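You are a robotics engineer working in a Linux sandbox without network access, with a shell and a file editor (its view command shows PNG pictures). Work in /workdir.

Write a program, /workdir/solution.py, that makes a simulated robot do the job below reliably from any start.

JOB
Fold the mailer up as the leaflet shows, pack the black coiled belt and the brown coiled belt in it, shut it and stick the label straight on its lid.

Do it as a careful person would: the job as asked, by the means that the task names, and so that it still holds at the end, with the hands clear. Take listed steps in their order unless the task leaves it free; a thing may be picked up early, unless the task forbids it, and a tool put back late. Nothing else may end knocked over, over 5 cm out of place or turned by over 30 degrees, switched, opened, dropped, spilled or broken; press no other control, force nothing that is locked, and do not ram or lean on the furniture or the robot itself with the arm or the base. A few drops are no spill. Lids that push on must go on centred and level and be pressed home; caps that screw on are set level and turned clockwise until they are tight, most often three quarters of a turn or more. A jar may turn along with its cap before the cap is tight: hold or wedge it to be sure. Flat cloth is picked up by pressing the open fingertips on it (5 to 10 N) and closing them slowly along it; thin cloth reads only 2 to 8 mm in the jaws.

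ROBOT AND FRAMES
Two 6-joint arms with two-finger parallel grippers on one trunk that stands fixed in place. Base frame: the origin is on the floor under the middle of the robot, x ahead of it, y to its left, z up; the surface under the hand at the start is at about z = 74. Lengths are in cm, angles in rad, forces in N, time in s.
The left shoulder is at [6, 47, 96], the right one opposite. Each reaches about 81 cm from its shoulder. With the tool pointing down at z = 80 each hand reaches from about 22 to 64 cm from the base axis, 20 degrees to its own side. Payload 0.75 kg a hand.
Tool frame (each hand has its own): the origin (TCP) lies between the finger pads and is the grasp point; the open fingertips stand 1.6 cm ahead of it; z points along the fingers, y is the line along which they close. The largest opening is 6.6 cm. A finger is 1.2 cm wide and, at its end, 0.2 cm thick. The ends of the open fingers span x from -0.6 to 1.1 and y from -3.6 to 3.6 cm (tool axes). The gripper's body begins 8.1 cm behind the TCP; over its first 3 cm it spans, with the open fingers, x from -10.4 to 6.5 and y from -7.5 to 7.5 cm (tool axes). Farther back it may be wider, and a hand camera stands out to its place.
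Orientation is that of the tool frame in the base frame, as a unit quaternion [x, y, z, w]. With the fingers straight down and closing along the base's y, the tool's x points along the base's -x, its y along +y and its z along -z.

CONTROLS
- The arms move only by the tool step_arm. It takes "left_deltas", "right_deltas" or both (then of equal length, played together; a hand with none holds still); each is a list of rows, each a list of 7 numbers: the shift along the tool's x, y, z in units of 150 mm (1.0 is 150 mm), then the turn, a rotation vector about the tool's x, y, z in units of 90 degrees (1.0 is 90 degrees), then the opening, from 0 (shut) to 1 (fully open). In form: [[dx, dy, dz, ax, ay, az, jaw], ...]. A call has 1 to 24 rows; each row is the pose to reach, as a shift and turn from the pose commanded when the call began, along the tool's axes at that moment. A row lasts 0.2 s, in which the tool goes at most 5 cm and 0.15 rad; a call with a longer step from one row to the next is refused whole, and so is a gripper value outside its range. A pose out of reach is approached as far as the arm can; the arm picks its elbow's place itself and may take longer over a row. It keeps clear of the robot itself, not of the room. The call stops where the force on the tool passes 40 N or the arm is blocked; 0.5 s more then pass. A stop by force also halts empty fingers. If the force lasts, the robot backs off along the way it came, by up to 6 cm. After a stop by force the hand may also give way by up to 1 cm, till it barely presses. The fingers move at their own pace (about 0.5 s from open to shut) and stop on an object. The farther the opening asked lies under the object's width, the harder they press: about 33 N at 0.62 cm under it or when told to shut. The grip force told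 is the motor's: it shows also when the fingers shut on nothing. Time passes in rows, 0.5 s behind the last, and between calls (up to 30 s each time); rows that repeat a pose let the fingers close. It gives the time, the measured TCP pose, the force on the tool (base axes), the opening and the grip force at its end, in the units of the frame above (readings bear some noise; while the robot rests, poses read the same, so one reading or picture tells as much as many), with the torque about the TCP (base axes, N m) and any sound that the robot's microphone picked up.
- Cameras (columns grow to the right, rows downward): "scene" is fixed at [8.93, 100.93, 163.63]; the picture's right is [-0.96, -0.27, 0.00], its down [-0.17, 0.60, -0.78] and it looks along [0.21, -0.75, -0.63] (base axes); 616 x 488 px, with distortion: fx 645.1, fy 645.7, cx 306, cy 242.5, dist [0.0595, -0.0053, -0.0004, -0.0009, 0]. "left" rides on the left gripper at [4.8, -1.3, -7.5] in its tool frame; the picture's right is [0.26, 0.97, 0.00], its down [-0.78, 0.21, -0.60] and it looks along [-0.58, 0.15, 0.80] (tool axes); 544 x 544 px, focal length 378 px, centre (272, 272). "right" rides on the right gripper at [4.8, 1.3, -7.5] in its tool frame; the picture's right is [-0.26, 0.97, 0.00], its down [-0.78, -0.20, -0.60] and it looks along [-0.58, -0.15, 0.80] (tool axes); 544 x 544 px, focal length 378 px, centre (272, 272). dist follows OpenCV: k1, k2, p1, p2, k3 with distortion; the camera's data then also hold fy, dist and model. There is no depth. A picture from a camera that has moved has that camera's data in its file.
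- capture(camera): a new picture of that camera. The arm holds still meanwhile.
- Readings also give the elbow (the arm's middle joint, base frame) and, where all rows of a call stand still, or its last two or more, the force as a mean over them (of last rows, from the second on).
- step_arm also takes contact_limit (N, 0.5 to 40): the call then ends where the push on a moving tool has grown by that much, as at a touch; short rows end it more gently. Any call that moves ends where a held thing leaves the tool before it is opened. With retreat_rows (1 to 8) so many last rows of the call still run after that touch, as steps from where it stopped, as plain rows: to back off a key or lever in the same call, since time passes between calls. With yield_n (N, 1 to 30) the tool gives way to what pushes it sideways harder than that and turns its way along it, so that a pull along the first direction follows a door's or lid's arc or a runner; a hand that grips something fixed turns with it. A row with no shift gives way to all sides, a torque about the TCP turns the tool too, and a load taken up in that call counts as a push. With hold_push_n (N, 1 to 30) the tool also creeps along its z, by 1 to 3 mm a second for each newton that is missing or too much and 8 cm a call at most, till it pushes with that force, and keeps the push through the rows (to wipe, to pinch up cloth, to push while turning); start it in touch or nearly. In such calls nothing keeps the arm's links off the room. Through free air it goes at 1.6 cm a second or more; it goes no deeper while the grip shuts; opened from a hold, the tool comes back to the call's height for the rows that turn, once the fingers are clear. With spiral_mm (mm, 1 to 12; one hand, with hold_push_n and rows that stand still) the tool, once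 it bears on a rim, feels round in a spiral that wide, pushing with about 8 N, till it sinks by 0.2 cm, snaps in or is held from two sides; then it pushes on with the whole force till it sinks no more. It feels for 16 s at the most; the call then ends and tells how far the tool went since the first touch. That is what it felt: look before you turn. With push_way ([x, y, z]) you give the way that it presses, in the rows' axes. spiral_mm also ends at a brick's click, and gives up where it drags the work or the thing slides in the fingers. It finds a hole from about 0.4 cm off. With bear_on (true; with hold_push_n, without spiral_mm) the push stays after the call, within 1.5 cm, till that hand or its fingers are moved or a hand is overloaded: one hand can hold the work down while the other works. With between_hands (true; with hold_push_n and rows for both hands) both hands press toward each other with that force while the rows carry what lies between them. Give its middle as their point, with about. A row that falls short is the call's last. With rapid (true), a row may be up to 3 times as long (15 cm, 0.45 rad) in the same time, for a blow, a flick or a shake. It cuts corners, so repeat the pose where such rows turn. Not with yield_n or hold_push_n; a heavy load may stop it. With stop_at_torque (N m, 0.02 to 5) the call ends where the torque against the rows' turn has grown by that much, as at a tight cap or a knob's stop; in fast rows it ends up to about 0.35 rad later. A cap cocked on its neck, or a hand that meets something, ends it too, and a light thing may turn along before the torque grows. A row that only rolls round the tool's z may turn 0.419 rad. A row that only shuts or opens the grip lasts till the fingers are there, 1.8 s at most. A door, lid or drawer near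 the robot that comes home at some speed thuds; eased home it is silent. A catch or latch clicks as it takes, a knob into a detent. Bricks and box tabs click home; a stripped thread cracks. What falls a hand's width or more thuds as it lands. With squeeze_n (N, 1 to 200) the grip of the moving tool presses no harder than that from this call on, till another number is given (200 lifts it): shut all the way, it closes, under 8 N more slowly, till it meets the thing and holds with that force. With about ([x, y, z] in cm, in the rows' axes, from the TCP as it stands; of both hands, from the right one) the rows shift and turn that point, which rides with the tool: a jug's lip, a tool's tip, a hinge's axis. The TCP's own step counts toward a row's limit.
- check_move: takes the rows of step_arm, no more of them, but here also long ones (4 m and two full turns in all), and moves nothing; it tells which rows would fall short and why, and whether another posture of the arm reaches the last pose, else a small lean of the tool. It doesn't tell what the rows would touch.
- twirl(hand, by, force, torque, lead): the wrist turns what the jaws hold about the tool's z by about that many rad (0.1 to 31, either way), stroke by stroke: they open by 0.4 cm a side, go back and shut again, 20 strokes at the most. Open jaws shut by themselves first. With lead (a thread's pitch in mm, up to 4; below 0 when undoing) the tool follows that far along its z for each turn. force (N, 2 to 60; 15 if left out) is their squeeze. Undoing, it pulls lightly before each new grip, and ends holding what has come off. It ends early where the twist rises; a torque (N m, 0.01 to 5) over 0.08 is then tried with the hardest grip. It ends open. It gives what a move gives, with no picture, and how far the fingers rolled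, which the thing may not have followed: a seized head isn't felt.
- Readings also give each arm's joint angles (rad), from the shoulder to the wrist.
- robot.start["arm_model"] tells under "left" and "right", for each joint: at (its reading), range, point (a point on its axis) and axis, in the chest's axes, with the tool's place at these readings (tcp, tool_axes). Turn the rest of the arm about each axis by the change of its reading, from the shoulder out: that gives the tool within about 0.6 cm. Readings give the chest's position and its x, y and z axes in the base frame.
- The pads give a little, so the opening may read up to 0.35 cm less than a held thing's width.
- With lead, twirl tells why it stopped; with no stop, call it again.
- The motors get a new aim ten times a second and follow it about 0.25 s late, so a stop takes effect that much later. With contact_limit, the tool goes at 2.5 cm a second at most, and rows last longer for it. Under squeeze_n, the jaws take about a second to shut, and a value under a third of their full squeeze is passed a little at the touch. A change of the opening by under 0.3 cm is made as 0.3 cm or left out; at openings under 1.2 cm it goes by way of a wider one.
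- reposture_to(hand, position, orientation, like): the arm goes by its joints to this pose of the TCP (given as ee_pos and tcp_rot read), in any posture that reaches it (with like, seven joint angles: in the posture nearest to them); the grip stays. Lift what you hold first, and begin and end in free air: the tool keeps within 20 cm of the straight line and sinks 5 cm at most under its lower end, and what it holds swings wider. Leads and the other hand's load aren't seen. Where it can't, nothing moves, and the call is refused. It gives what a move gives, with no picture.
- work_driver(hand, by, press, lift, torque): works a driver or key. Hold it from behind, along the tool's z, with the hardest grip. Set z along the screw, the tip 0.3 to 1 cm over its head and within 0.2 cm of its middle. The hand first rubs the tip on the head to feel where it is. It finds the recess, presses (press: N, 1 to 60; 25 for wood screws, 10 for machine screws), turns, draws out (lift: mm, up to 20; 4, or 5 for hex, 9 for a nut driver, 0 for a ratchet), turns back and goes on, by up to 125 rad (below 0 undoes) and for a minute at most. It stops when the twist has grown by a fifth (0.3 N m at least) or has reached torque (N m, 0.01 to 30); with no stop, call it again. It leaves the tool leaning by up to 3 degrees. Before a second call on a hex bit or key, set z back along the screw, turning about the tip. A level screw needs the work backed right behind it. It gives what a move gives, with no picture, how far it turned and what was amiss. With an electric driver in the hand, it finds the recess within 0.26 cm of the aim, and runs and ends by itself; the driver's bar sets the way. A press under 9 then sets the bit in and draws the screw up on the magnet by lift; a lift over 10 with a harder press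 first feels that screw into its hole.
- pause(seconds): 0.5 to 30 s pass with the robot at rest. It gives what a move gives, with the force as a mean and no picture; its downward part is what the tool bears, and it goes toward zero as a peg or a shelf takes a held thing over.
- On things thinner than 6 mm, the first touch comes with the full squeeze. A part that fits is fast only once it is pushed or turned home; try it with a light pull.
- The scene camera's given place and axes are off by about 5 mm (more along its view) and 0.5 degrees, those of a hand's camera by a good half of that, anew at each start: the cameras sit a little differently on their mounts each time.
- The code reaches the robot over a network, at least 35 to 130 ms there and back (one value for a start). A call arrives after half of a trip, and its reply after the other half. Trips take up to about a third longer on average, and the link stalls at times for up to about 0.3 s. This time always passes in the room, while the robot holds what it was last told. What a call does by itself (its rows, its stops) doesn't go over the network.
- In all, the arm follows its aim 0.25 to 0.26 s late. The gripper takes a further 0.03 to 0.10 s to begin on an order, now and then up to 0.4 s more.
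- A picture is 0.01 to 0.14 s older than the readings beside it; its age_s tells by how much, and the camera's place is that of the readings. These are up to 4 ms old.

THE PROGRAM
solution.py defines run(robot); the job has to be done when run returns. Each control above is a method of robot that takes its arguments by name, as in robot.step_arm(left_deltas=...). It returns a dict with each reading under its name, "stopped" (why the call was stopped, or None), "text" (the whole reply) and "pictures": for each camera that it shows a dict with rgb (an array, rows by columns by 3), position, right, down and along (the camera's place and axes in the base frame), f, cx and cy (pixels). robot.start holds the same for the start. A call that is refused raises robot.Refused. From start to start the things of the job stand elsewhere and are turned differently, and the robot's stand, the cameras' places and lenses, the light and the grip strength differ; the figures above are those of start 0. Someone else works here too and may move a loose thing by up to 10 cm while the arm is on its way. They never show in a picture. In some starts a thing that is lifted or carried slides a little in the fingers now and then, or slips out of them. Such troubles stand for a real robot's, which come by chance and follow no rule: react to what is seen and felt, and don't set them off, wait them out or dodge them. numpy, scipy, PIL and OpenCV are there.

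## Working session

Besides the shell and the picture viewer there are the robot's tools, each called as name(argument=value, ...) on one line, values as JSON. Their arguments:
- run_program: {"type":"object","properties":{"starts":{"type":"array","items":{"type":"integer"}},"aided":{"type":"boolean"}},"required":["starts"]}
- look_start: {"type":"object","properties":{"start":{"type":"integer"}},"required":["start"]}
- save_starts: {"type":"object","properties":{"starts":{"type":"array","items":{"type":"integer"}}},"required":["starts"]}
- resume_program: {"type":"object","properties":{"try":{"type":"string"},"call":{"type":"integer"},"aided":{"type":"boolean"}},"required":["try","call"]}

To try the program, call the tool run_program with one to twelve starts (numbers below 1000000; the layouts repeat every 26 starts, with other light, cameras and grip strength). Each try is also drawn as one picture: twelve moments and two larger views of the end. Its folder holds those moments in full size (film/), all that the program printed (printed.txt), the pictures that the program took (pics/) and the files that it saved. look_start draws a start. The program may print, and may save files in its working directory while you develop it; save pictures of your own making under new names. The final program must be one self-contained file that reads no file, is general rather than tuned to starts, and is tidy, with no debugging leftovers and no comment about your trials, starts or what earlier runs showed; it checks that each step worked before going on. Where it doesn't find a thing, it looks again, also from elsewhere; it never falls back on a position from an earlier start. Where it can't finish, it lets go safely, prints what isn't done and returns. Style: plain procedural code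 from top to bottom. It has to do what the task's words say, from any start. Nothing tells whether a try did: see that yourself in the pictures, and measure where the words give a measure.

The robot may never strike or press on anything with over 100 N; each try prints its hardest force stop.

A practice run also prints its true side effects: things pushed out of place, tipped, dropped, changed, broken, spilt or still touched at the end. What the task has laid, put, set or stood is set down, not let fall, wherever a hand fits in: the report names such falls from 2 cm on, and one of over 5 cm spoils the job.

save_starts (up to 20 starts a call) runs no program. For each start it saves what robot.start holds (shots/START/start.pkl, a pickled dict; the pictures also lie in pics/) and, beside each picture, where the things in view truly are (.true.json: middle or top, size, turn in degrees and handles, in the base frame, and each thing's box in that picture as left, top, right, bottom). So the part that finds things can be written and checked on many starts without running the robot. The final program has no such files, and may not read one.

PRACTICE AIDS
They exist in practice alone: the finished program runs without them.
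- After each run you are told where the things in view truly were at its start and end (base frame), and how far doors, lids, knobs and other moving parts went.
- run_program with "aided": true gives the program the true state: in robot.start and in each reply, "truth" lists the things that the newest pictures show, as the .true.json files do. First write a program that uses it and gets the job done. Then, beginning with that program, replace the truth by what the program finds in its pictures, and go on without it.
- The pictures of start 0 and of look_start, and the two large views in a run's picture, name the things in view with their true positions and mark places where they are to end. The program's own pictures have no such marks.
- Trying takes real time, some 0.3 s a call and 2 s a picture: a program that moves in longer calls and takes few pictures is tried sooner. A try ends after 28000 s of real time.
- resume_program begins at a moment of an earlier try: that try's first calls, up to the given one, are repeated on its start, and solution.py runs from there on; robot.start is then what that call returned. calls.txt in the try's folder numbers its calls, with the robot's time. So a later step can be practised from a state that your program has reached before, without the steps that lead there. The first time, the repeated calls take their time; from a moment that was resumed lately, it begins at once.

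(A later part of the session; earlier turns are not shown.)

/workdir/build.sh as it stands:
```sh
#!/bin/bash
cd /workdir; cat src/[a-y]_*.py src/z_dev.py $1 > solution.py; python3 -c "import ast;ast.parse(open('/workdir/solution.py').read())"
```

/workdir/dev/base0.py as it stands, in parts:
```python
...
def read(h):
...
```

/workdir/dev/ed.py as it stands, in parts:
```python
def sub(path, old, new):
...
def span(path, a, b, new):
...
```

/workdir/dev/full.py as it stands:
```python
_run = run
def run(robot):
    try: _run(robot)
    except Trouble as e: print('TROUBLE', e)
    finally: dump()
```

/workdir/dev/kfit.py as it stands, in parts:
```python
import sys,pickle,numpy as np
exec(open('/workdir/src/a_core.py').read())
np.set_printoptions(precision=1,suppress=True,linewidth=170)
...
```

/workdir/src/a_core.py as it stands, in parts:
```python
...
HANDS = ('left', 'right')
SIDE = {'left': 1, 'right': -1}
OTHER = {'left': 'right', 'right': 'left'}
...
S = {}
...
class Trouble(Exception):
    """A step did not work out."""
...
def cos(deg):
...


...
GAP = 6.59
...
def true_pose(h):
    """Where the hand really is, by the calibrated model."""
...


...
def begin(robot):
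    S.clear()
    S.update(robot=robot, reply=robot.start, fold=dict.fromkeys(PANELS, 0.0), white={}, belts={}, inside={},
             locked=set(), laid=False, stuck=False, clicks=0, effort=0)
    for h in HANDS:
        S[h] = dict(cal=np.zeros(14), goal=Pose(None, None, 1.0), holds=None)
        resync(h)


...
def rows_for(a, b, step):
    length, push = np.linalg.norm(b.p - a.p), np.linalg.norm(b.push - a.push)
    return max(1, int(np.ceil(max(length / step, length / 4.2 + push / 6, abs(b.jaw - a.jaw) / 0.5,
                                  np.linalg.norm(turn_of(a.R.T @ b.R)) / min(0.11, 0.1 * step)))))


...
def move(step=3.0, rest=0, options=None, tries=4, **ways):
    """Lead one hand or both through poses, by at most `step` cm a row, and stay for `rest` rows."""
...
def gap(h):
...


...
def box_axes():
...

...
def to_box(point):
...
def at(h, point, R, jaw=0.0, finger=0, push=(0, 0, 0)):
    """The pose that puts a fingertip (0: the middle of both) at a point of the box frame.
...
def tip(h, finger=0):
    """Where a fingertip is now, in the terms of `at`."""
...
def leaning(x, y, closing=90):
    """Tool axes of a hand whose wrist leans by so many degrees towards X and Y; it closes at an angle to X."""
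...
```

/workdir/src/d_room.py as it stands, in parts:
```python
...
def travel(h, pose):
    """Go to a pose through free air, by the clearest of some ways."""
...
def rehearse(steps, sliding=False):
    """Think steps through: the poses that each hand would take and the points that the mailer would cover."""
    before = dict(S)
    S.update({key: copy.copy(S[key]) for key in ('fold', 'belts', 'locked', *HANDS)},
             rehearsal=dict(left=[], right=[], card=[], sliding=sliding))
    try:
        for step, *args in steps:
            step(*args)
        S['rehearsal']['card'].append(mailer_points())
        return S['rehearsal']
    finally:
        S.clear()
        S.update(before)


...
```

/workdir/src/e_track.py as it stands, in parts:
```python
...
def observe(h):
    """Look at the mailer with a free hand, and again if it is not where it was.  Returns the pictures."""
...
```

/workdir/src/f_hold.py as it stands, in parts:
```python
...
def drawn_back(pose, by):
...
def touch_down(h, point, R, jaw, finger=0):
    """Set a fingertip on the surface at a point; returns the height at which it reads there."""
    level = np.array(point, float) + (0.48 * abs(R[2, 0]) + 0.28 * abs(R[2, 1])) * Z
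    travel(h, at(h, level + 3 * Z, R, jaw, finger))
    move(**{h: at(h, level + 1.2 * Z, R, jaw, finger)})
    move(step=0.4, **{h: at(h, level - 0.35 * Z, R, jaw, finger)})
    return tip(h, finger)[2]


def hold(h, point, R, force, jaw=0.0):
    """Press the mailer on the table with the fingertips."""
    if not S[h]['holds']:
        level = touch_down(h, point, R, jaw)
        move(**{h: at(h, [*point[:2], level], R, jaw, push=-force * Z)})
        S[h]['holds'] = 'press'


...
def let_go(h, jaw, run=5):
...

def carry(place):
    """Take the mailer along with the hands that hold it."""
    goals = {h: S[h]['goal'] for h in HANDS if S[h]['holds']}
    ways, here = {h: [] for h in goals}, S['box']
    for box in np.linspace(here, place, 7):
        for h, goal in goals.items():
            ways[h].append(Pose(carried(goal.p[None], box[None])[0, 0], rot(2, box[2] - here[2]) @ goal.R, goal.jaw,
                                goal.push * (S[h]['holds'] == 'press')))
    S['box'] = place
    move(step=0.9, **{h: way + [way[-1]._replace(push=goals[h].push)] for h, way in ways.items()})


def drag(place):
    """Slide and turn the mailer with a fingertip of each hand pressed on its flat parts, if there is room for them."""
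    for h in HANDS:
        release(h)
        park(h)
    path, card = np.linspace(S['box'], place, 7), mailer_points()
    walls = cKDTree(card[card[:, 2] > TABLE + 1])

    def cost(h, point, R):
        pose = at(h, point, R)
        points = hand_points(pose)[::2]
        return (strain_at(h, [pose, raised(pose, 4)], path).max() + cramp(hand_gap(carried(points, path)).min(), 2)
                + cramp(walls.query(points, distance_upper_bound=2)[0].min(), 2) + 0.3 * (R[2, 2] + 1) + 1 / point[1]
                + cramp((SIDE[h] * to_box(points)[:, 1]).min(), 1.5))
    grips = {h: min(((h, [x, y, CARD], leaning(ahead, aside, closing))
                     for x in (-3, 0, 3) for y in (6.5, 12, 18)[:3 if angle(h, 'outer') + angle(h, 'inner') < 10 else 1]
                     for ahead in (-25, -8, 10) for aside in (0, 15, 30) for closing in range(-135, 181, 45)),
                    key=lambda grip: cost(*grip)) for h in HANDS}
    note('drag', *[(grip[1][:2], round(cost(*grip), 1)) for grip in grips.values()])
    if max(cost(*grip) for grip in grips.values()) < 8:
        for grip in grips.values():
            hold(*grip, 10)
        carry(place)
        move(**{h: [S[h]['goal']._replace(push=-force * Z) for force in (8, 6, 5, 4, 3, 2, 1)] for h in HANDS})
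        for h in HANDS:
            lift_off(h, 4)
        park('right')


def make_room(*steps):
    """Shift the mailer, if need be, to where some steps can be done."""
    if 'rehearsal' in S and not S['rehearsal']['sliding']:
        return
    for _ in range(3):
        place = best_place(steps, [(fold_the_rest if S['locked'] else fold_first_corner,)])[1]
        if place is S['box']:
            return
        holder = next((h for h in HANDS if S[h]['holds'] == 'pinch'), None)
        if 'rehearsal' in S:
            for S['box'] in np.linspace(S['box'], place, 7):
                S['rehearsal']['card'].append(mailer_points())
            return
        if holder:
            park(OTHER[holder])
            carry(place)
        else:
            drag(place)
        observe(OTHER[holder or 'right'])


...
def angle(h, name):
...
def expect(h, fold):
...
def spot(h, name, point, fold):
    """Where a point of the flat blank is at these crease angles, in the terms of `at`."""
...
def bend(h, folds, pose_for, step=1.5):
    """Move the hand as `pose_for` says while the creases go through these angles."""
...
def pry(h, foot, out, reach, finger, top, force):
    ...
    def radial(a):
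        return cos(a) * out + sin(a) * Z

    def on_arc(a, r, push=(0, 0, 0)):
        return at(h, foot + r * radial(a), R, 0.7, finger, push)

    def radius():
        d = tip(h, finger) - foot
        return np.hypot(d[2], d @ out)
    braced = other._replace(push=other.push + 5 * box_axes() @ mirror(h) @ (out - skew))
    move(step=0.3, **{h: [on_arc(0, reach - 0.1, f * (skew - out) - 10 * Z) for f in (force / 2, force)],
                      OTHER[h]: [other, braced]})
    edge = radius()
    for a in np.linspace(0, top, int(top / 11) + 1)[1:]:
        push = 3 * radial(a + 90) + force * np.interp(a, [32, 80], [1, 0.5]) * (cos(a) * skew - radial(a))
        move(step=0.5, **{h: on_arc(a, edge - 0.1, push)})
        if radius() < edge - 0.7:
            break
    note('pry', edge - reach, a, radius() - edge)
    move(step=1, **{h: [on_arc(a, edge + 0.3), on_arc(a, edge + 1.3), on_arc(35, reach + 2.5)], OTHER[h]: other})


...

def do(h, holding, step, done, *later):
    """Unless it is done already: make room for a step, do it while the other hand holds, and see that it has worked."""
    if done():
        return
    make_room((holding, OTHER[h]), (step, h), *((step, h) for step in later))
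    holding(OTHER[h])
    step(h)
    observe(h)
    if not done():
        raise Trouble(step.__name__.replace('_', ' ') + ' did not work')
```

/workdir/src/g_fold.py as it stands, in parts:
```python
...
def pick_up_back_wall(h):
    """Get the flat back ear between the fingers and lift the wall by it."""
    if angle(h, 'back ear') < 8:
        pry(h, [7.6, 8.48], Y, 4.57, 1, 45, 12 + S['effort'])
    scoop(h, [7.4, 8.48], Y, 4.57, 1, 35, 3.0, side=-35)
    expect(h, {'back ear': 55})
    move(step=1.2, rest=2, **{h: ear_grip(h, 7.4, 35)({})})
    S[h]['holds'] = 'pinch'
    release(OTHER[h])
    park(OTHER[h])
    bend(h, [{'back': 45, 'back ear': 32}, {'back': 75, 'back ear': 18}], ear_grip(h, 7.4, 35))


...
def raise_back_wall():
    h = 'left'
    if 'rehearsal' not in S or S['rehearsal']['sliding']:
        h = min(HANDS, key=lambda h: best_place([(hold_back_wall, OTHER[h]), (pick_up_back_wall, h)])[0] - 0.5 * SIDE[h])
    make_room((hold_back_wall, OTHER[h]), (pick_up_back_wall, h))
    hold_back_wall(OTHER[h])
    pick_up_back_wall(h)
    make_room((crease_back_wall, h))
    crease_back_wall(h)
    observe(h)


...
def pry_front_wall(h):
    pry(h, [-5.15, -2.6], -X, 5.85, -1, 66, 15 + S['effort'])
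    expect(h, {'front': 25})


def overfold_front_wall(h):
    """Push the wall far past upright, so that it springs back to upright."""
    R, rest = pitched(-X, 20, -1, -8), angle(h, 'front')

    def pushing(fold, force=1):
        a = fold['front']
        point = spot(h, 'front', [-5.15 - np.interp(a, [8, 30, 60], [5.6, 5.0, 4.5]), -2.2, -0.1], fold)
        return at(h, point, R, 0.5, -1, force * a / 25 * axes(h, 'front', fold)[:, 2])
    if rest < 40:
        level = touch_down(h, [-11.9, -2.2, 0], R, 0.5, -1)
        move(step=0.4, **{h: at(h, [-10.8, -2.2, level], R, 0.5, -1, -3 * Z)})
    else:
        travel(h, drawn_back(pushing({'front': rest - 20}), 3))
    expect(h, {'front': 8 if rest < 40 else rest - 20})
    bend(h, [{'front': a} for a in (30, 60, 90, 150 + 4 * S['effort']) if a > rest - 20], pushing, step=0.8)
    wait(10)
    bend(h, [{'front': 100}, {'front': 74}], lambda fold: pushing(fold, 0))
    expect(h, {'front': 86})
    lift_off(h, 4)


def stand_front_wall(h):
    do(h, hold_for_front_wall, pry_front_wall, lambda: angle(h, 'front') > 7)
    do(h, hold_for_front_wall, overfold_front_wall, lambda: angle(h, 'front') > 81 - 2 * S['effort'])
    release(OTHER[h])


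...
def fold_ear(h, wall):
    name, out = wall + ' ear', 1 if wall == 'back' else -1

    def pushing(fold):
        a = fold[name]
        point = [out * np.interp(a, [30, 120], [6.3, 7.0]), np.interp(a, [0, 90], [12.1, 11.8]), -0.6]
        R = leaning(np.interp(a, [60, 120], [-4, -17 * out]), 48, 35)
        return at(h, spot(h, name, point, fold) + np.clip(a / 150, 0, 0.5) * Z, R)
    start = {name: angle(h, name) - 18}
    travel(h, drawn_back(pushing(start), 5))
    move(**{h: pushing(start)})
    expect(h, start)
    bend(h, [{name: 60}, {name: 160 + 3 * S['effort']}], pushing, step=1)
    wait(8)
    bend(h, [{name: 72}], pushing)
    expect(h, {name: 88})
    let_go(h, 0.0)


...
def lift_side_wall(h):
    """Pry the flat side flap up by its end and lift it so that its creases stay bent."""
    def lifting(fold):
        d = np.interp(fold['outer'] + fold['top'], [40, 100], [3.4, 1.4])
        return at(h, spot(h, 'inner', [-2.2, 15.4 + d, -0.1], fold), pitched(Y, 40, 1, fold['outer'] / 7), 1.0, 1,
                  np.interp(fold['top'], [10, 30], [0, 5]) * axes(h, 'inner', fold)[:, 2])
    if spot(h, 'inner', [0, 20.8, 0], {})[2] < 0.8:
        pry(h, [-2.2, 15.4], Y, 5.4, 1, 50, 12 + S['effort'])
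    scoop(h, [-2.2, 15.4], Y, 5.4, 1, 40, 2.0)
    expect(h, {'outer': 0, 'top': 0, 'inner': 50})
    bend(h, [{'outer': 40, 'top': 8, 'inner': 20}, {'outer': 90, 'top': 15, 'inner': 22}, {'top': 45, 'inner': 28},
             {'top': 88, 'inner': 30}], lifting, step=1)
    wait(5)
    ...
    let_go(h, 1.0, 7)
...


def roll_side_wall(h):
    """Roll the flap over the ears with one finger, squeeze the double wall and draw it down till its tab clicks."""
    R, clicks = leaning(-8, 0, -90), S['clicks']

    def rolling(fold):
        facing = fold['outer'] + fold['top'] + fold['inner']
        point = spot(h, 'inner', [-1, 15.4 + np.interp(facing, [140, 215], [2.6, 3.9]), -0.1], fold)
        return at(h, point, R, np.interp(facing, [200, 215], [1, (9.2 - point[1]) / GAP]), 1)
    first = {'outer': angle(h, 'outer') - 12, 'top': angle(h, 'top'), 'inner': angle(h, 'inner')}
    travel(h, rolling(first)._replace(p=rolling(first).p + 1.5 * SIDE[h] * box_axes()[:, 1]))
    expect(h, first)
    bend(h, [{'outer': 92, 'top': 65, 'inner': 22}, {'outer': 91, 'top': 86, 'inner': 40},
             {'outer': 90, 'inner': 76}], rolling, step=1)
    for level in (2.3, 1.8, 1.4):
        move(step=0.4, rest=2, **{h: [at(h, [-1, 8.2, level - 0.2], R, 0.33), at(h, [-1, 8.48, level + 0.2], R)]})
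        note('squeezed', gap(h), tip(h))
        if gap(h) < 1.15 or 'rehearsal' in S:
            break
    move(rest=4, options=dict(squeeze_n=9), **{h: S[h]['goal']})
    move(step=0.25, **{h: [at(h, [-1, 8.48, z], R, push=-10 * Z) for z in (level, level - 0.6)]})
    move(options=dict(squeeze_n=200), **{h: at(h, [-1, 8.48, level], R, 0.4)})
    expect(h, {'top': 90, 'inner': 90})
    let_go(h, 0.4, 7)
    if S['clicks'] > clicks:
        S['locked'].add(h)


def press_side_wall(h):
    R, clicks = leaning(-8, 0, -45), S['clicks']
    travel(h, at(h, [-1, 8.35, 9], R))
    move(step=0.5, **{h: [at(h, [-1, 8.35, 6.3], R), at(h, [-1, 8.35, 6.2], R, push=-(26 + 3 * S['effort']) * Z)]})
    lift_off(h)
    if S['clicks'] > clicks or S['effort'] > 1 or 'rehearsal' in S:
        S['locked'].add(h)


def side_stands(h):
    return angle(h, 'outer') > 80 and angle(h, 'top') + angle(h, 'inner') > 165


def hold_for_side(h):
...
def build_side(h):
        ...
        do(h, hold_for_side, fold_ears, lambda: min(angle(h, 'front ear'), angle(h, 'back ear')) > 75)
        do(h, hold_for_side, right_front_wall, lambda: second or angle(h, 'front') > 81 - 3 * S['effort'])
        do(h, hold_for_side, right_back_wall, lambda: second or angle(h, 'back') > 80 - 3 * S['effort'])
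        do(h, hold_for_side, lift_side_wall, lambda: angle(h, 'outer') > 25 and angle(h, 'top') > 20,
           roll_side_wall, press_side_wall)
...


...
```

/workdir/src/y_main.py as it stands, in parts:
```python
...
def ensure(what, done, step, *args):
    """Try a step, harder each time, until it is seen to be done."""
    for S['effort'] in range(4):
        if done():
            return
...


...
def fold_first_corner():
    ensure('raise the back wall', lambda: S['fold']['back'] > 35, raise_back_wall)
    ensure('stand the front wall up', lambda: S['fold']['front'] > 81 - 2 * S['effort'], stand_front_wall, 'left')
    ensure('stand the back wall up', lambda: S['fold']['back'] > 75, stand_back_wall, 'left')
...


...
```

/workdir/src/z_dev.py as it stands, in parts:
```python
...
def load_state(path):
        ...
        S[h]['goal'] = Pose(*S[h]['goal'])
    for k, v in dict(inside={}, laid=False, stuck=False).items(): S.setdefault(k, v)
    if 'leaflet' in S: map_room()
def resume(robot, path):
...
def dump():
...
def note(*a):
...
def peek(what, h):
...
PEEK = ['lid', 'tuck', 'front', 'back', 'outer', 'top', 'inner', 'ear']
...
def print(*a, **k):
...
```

```bash
cd /workdir && export OMP_NUM_THREADS=1 OPENBLAS_NUM_THREADS=1; cp -r src tmp/src_v3; python3 - <<'E'
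exec(open('dev/ed.py').read())
sub('src/a_core.py','length / 4.2 + push / 6','length / 4.2 + push / 4')
sub('src/a_core.py',"locked=set(), laid=False, stuck=False, clicks=0, effort=0)","locked=set(), tries={}, laid=False, stuck=False, clicks=0, effort=0)")
sub('src/z_dev.py',"dict(inside={}, laid","dict(inside={}, tries={}, laid")
sub('src/d_room.py',"('fold', 'belts', 'locked', *HANDS)","('fold', 'belts', 'locked', 'tries', *HANDS)")
span('src/f_hold.py',"    move(**{h: at(h, level + 1.2 * Z, R, jaw, finger)})","def hold(",'''    move(**{h: at(h, level + 1.2 * Z, R, jaw, finger)})
    lag = tip(h, finger)[2] - level[2] - 1.2
    for depth in (0.3, 0.6, 0.9):
        move(step=0.4, **{h: at(h, level - (depth + lag) * Z, R, jaw, finger)})
        if tip(h, finger)[2] > level[2] - depth + 0.12 or 'rehearsal' in S:
            break
    note('touch', lag, depth, tip(h, finger)[2] - level[2]) if depth > 0.3 else 0
    return tip(h, finger)[2]


''')
sub('src/f_hold.py','''        carry(place)
        move(**{h: [S[h]['goal']._replace(push=-force * Z) for force in (8, 6, 5, 4, 3, 2, 1)] for h in HANDS})
''','''        carry(place)
        for _ in range(4):
            lags = {h: (S[h]['goal'].p - true_pose(h)[0]) * [1, 1, 0] for h in HANDS}
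            if max(map(np.linalg.norm, lags.values())) > 0.4:
                move(rest=1, **{h: S[h]['goal']._replace(push=S[h]['goal'].push + 2 * lags[h]) for h in HANDS})
        note('lags', *[to_box(S[h]['goal'].p) - to_box(true_pose(h)[0]) for h in HANDS], *[S[h]['goal'].push for h in HANDS])
''')
sub('src/f_hold.py','hold(*grip, 10)','hold(*grip, 13)')
sub('src/f_hold.py','def make_room(*steps):','def make_room(*steps, rounds=3):')
sub('src/f_hold.py','''    for _ in range(3):
        place = best_place''','''    for _ in range(rounds):
        place = best_place''')
sub('src/g_fold.py','make_room((crease_back_wall, h))','make_room((crease_back_wall, h), rounds=1)')
sub('src/f_hold.py',"other.push + 5 * box_axes()","other.push + max(5, force - 9) * box_axes()")
sub('src/f_hold.py','''    for a in np.linspace(0, top, int(top / 11) + 1)[1:]:
        push = 3 * radial(a + 90) + force * np.interp(a, [32, 80], [1, 0.5]) * (cos(a) * skew - radial(a))
        move(step=0.5, **{h: on_arc(a, edge - 0.1, push)})
        if radius() < edge - 0.7:
            break
''','''    for a in np.linspace(0, top, int(top / 11) + 1)[1:]:
        push = 3 * radial(a + 90) + force * np.interp(a, [38, 80], [1, 0.45]) * (cos(a) * skew - radial(a))
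        move(step=0.25, rest=2, **{h: on_arc(a, edge - 0.1, push)})
        if radius() < reach - 0.8:
            break
''')
sub('src/g_fold.py',"66, 15 + S['effort'])","66, 18 + S['effort'])")
sub('src/g_fold.py',"50, 12 + S['effort'])","50, 15 + S['effort'])")
sub('src/g_fold.py',"45, 12 + S['effort'])","45, 12 + 2 * S['effort'])")
sub('src/g_fold.py',"[0, 20.8, 0], {})[2] < 0.8:","[0, 20.8, 0], {})[2] < 1.5:")
sub('src/g_fold.py',"150 + 4 * S['effort']","150 + 2 * S['effort']")
span('src/f_hold.py','def do(h, holding',None,'''def do(h, holding, step, done, *later):
    """Unless it is done already: make room for a step, do it while the other hand holds, and see that it has worked."""
    S['effort'] = min(S['tries'].get((step, h), 0), 3)
    if done():
        return
    make_room((holding, OTHER[h]), (step, h), *((step, h) for step in later))
    holding(OTHER[h])
    S['tries'][step, h] = S['effort'] + 1
    step(h)
    observe(h)
    if not done():
        raise Trouble(step.__name__.replace('_', ' ') + ' did not work')


''')
sub('src/f_hold.py',"S['tries'].get((step, h), 0)","S['tries'].get((step.__name__, h), 0)")
sub('src/f_hold.py',"S['tries'][step, h] =","S['tries'][step.__name__, h] =")
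sub('src/y_main.py','''    for S['effort'] in range(4):
        if done():''','''    for S['effort'] in (0, 1, 2, 3, 3, 3):
        if done():''')
sub('src/y_main.py',"S['fold']['front'] > 81 - 2 * S['effort'], stand","S['fold']['front'] > 78, stand")
sub('src/g_fold.py',"lambda: angle(h, 'front') > 81 - 2 * S['effort'])\n    release","lambda: angle(h, 'front') > 78)\n    release")
sub('src/g_fold.py',"angle(h, 'front') > 81 - 3 * S['effort'])","angle(h, 'front') > 83 - 1.5 * S['effort'])")
sub('src/g_fold.py',"angle(h, 'back') > 80 - 3 * S['effort'])","angle(h, 'back') > 83 - 1.5 * S['effort'])")
sub('src/g_fold.py',"angle(h, 'outer') > 25 and angle(h, 'top') > 20,","angle(h, 'outer') > 35 and angle(h, 'top') > 33,")
sub('src/g_fold.py','''    travel(h, drawn_back(pushing(start), 5))
    move(**{h: pushing(start)})
    expect(h, start)
    bend(h, [{name: 60}''','''    behind = pushing(start)._replace(p=pushing(start).p + out * box_axes()[:, 0])
    travel(h, drawn_back(behind, 5))
    move(**{h: behind})
    expect(h, start)
    bend(h, [{name: 60}''')
span('src/g_fold.py','def roll_side_wall(h):','def press_side_wall','''def roll_side_wall(h):
    """Roll the flap over the ears with one finger, and close the other on the outer wall once it is below its top."""
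    R = leaning(-8, 0, -90)

    def rolling(fold, beyond=GAP):
        facing = fold['outer'] + fold['top'] + fold['inner']
        point = spot(h, 'inner', [-1, 15.4 + np.interp(facing, [140, 203, 230], [2.6, 3.2, 3.9]), -0.1], fold)
        return at(h, point, R, min(1, (8.8 + beyond - point[1]) / GAP), 1, np.interp(facing, [170, 200], [0, -3]) * Z)
    first = {'outer': angle(h, 'outer') - 12, 'top': angle(h, 'top'), 'inner': angle(h, 'inner')}
    travel(h, rolling(first)._replace(p=rolling(first).p + 1.5 * SIDE[h] * box_axes()[:, 1]))
    expect(h, first)
    over = {'outer': 91, 'top': 88, 'inner': 24}
    bend(h, [{'outer': 92, 'top': 65, 'inner': 22}, over], rolling, step=1)
    note('over', tip(h, 1)); peek('over', h)
    if tip(h, 1)[2] > 5.4:
        move(**{h: S[h]['goal']._replace(push=-7 * Z)})
    move(step=0.4, rest=1, **{h: [rolling(over, beyond) for beyond in (2.5, 1.8, 1.1, 0.4)]})
    note('closed', tip(h, 1)); peek('closed', h)
    bend(h, [{'outer': 90, 'top': 86, 'inner': 76}], lambda fold: rolling(fold, 0.4), step=1)
    expect(h, {'top': 90, 'inner': 90})
    latch_side_wall(h, R)
    let_go(h, 0.4, 7)


def latch_side_wall(h, R):
    """Squeeze the double wall and draw it down till its tab clicks."""
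    def astride(z, jaw=0.0, push=0):
        return at(h, [-1, 8.48 - 0.85 * jaw, z], R, jaw, push=-push * Z)
    clicks = S['clicks']
    for level in (2.3, 1.8, 1.4):
        move(step=0.4, rest=2, **{h: [astride(level - 0.2, 0.33), astride(level + 0.2)]})
        note('squeezed', gap(h), tip(h)); peek('squeezed', h)
        if gap(h) < 1.15 or 'rehearsal' in S:
            break
    for squeeze in (9, 14, 20, 28) if 0.6 < gap(h) < 1.15 and tip(h)[2] < 4 else ():
        move(rest=4, options=dict(squeeze_n=squeeze), **{h: astride(level + 0.2)})
        move(step=0.25, **{h: [astride(z, push=5 + 0.6 * squeeze) for z in (level, level - 0.6)]})
        note('drawn', gap(h), tip(h)); peek('drawn', h)
        move(options=dict(squeeze_n=200), **{h: [astride(level - 0.4, 0.2), astride(level + 0.2, 0.2)]})
        if S['clicks'] > clicks:
            return S['locked'].add(h)


''')
E
cat > dev/x3.py <<'E'
def run(robot):
    try:
        resume(robot, '/workdir/runs/080_start119/s424.pkl'); PEEK[:] = ['outer', 'top', 'inner', 'ear', 'front', 'back']
        observe('left')
        roll_side_wall('left'); observe('left')
    except Trouble as e: print('TROUBLE', e)
    finally: dump(); import builtins; builtins.print(open('out.txt').read())
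E
./build.sh dev/x3.py; python3 dev/dry.py 15 -v
```

```text
== layout 15
  >> belt [56.6 23.1] [57. 40.]
  >> pick_up_back_wall ('left',) [34.9  7.2  3. ] 0.23
  >> raise_back_wall/drag drag ([3, 18], np.float64(0.1)) ([-3, 18], np.float64(0.1))
  >> crease_back_wall ('left',) [ 43.9  13.2 -13.1] 0.0
  >> overfold_back_wall ('left',) [49.9  9.2 11. ] 0.16
  >> stand_back_wall/drag drag ([-3, 18], np.float64(0.1)) ([-3, 18], np.float64(0.1))
  >> fold_ears ('left',) [44.9  9.2 -5.1] 0.0
  >> build_side/drag drag ([-3, 18], np.float64(0.1)) ([-3, 18], np.float64(0.5))
  >> fold_ears ('right',) [34.9 16.2  3. ] 0.2
  >> press_side_wall ('right',) [32.9 14.2 -5.1] 0.98
  >> press_side_wall ('right',) stay 0.96
  >> fold_tuck_flap ('right',) [38.9 12.2  7. ] 0.0
  >> press_label ('left',) [41.9  8.2 19. ] 0.0
  !! HANDS r build_side/roll_side_wall 0.7
calls 478 pics 79 time 1325 cpu 66
```

resume_program(try="080_start119", call=424, aided=true)

```text
start 119: the program ran to its end; ended at 1060 s after 36 calls; force stops 1, the hardest at 40 N; side effects: pk box is still touched; picture: runs/083_start119/film.png
truly, at the start (base frame, cm): mailer middle [29.9, 9.2, 74.1], turned -71.0 degrees; coiled belt middle [27.8, 47.3, 74.9], turned -160.0 degrees; mailer inside top [30.3, 9.3, 74.3], turned -71.0 degrees; coiled belt middle [56.6, 23.1, 74.9], turned 23.0 degrees; label middle [37.6, -23.8, 81.5], turned -61.0 degrees; mailer right front ear middle [25.8, -3.5, 74.1], turned to -0.0 degrees (shut 90.0, open 0.0); mailer right outer wall middle [33.7, -2.0, 74.1], turned to -0.0 degrees (shut 90.0, open 0.0); mailer right wall top middle [34.8, -5.1, 74.1], turned to -0.0 degrees (shut 90.0, open 0.0); mailer right inner wall middle [35.8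, -8.1, 74.1], turned to -0.0 degrees (shut 90.0, open 0.0); mailer front wall middle [22.2, 6.6, 74.1], turned to 0.0 degrees (shut 90.0, open 0.0); mailer right back ear middle [40.9, 1.6, 74.1], turned to 0.0 degrees (shut 90.0, open 0.0); mailer back wall middle [37.6, 11.8, 74.1], turned to -0.0 degrees (shut 90.0, open 0.0); label feeder middle [41.3, -21.7, 77.7], turned -61.0 degrees; mailer right lid wing middle [48.3, 5.1, 74.1], turned to 0.0 degrees (shut 90.0, open 0.0); mailer left front ear middle [18.9, 16.8, 74.1], turned to -0.0 degrees (shut 90.0, open 0.0); coiled belt middle [43.4, 40.8, 74.9], turned -130.0 degrees
truly, at the end (base frame, cm): mailer middle [44.1, 9.0, 74.1], turned -93.0 degrees; coiled belt middle [27.8, 47.3, 74.9], turned -160.0 degrees; mailer inside top [44.5, 8.9, 74.3], turned -93.0 degrees; coiled belt middle [57.1, 39.6, 74.9], turned 24.0 degrees; label middle [37.6, -23.8, 81.5], turned -61.0 degrees; mailer right outer wall middle [43.4, -2.8, 74.2], turned to 0.1 degrees (shut 90.0, open 0.0); mailer right front ear middle [37.2, -1.1, 76.9], turned to -26.9 degrees (shut 90.0, open 0.0); mailer right back ear middle [48.7, -2.1, 77.0], turned to -1.1 degrees (shut 90.0, open 0.0); mailer right wall top middle [43.2, -6.1, 74.2], turned to -0.0 degrees (shut 90.0, open 0.0); mailer front wall middle [38.8, 9.3, 77.1], turned to 88.5 degrees (shut 90.0, open 0.0); mailer right inner wall middle [43.0, -9.3, 74.2], turned to 0.0 degrees (shut 90.0, open 0.0); mailer back wall middle [49.3, 8.7, 77.1], turned to 88.3 degrees (shut 90.0, open 0.0); mailer right lid wing middle [48.8, -1.2, 85.1], turned to 0.1 degrees (shut 90.0, open 0.0); mailer lid middle [49.4, 8.7, 85.0], turned to 1.2 degrees (shut 90.0, open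 0.0); mailer left lid wing middle [49.9, 18.5, 85.1], turned to 1.4 degrees (shut 90.0, open 0.0); mailer left inner wall middle [44.5, 17.1, 77.3], turned to 96.2 degrees (shut 90.0, open 0.0)
truly, parts that move: mailer right front ear turns from 90 (shut) to 0 (open) degrees: -0 at the start, -51.1 to -0 on the way, -26.9 at the end; mailer right outer wall turns from 90 (shut) to 0 (open) degrees: -0 at the start, -6.7 to 0.1 on the way, 0.1 at the end; mailer right wall top turns from 90 (shut) to 0 (open) degrees: -0 at the start, -0.3 to 2 on the way, -0 at the end; mailer right inner wall turns from 90 (shut) to 0 (open) degrees: -0 at the start, -0 to 3 on the way, 0 at the end; mailer front wall turns from 90 (shut) to 0 (open) degrees: 0 at the start, 0 to 152.7 on the way, 88.5 at the end; mailer right back ear turns from 90 (shut) to 0 (open) degrees: 0 at the start, -11.3 to 0.1 on the way, -1.1 at the end; mailer back wall turns from 90 (shut) to 0 (open) degrees: -0 at the start, -0 to 141.5 on the way, 88.3 at the end; mailer right lid wing turns from 90 (shut) to 0 (open) degrees: 0 at the start, 0 to 0.1 on the way, 0.1 at the end
 t=1003 #428 | lt=49 li=12 
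    roll_side_wall over [-1.12  5.34  5.31]
    peek over front=80 lfe=89 lbe=89 lo=88 lt=78 li=32 F [0.55 1.13 4.5 ] gap 6.36 off [-0.15  0.32  0.3 ]
    roll_side_wall closed [-1.14  5.38  5.22]
    peek closed front=80 lfe=89 lbe=89 lo=87 lt=81 li=30 F [-4.7   3.87  2.3 ] gap 4.2 off [-0.15  0.36  0.2 ]
    roll_side_wall/latch_side_wall squeezed 0.86 [-1.03  8.63  2.72]
    peek squeezed front=81 lfe=90 lbe=90 lo=90 lt=70 li=110 F [ 6.25 -4.9  -6.3 ] gap 0.86 off [-0.04  0.15  0.22]
    roll_side_wall/latch_side_wall drawn 0.92 [-1.11  8.64  2.17]
    peek drawn front=81 lfe=90 lbe=90 lo=90 lt=72 li=109 F [ 0.78 -1.56 12.8 ] gap 0.92 off [-0.12  0.16  0.47]
    roll_side_wall/latch_side_wall drawn 0.88 [-1.02  8.63  2.15]
    peek drawn front=82 lfe=90 lbe=90 lo=90 lt=73 li=107 F [ 2.05 -2.9  13.8 ] gap 0.88 off [-0.04  0.15  0.44]
    roll_side_wall/latch_side_wall drawn 0.88 [-0.99  8.62  2.74]
    peek drawn front=82 lfe=90 lbe=90 lo=90 lt=77 li=103 F [-5.46  3.04 24.9 ] gap 0.88 off [-0.01  0.14  1.04]
  ** roll_side_wall/latch_side_wall t=1045 heard : click
    roll_side_wall/latch_side_wall drawn 0.88 [-0.96  8.56  2.58]
    peek drawn front=87 lfe=90 lbe=90 lo=90 lt=83 li=97 F [-0.58 -0.33 27.2 ] gap 0.88 off [0.02 0.08 0.88]
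 t=1060 #459 | front=89 back=88 lfe=90
```

```bash
cd /workdir && sed -i 's/for squeeze in (9, 14, 20, 28) if/for squeeze in (9, 18, 28, 32) if/; s/; peek(.over., h)//; s/; peek(.closed., h)//; s/; peek(.squeezed., h)//; s/; peek(.drawn., h)//' src/g_fold.py && sed -i '/^    peek(/d' src/i_shut.py && grep -c "peek(" src/[a-y]*.py | tr '\n' ' '; ./build.sh dev/full.py
```

```text
src/a_core.py:0 src/b_vision.py:0 src/c_setup.py:0 src/d_room.py:0 src/e_track.py:0 src/f_hold.py:0 src/g_fold.py:0 src/h_pack.py:0 src/i_shut.py:0 src/y_main.py:0 
```

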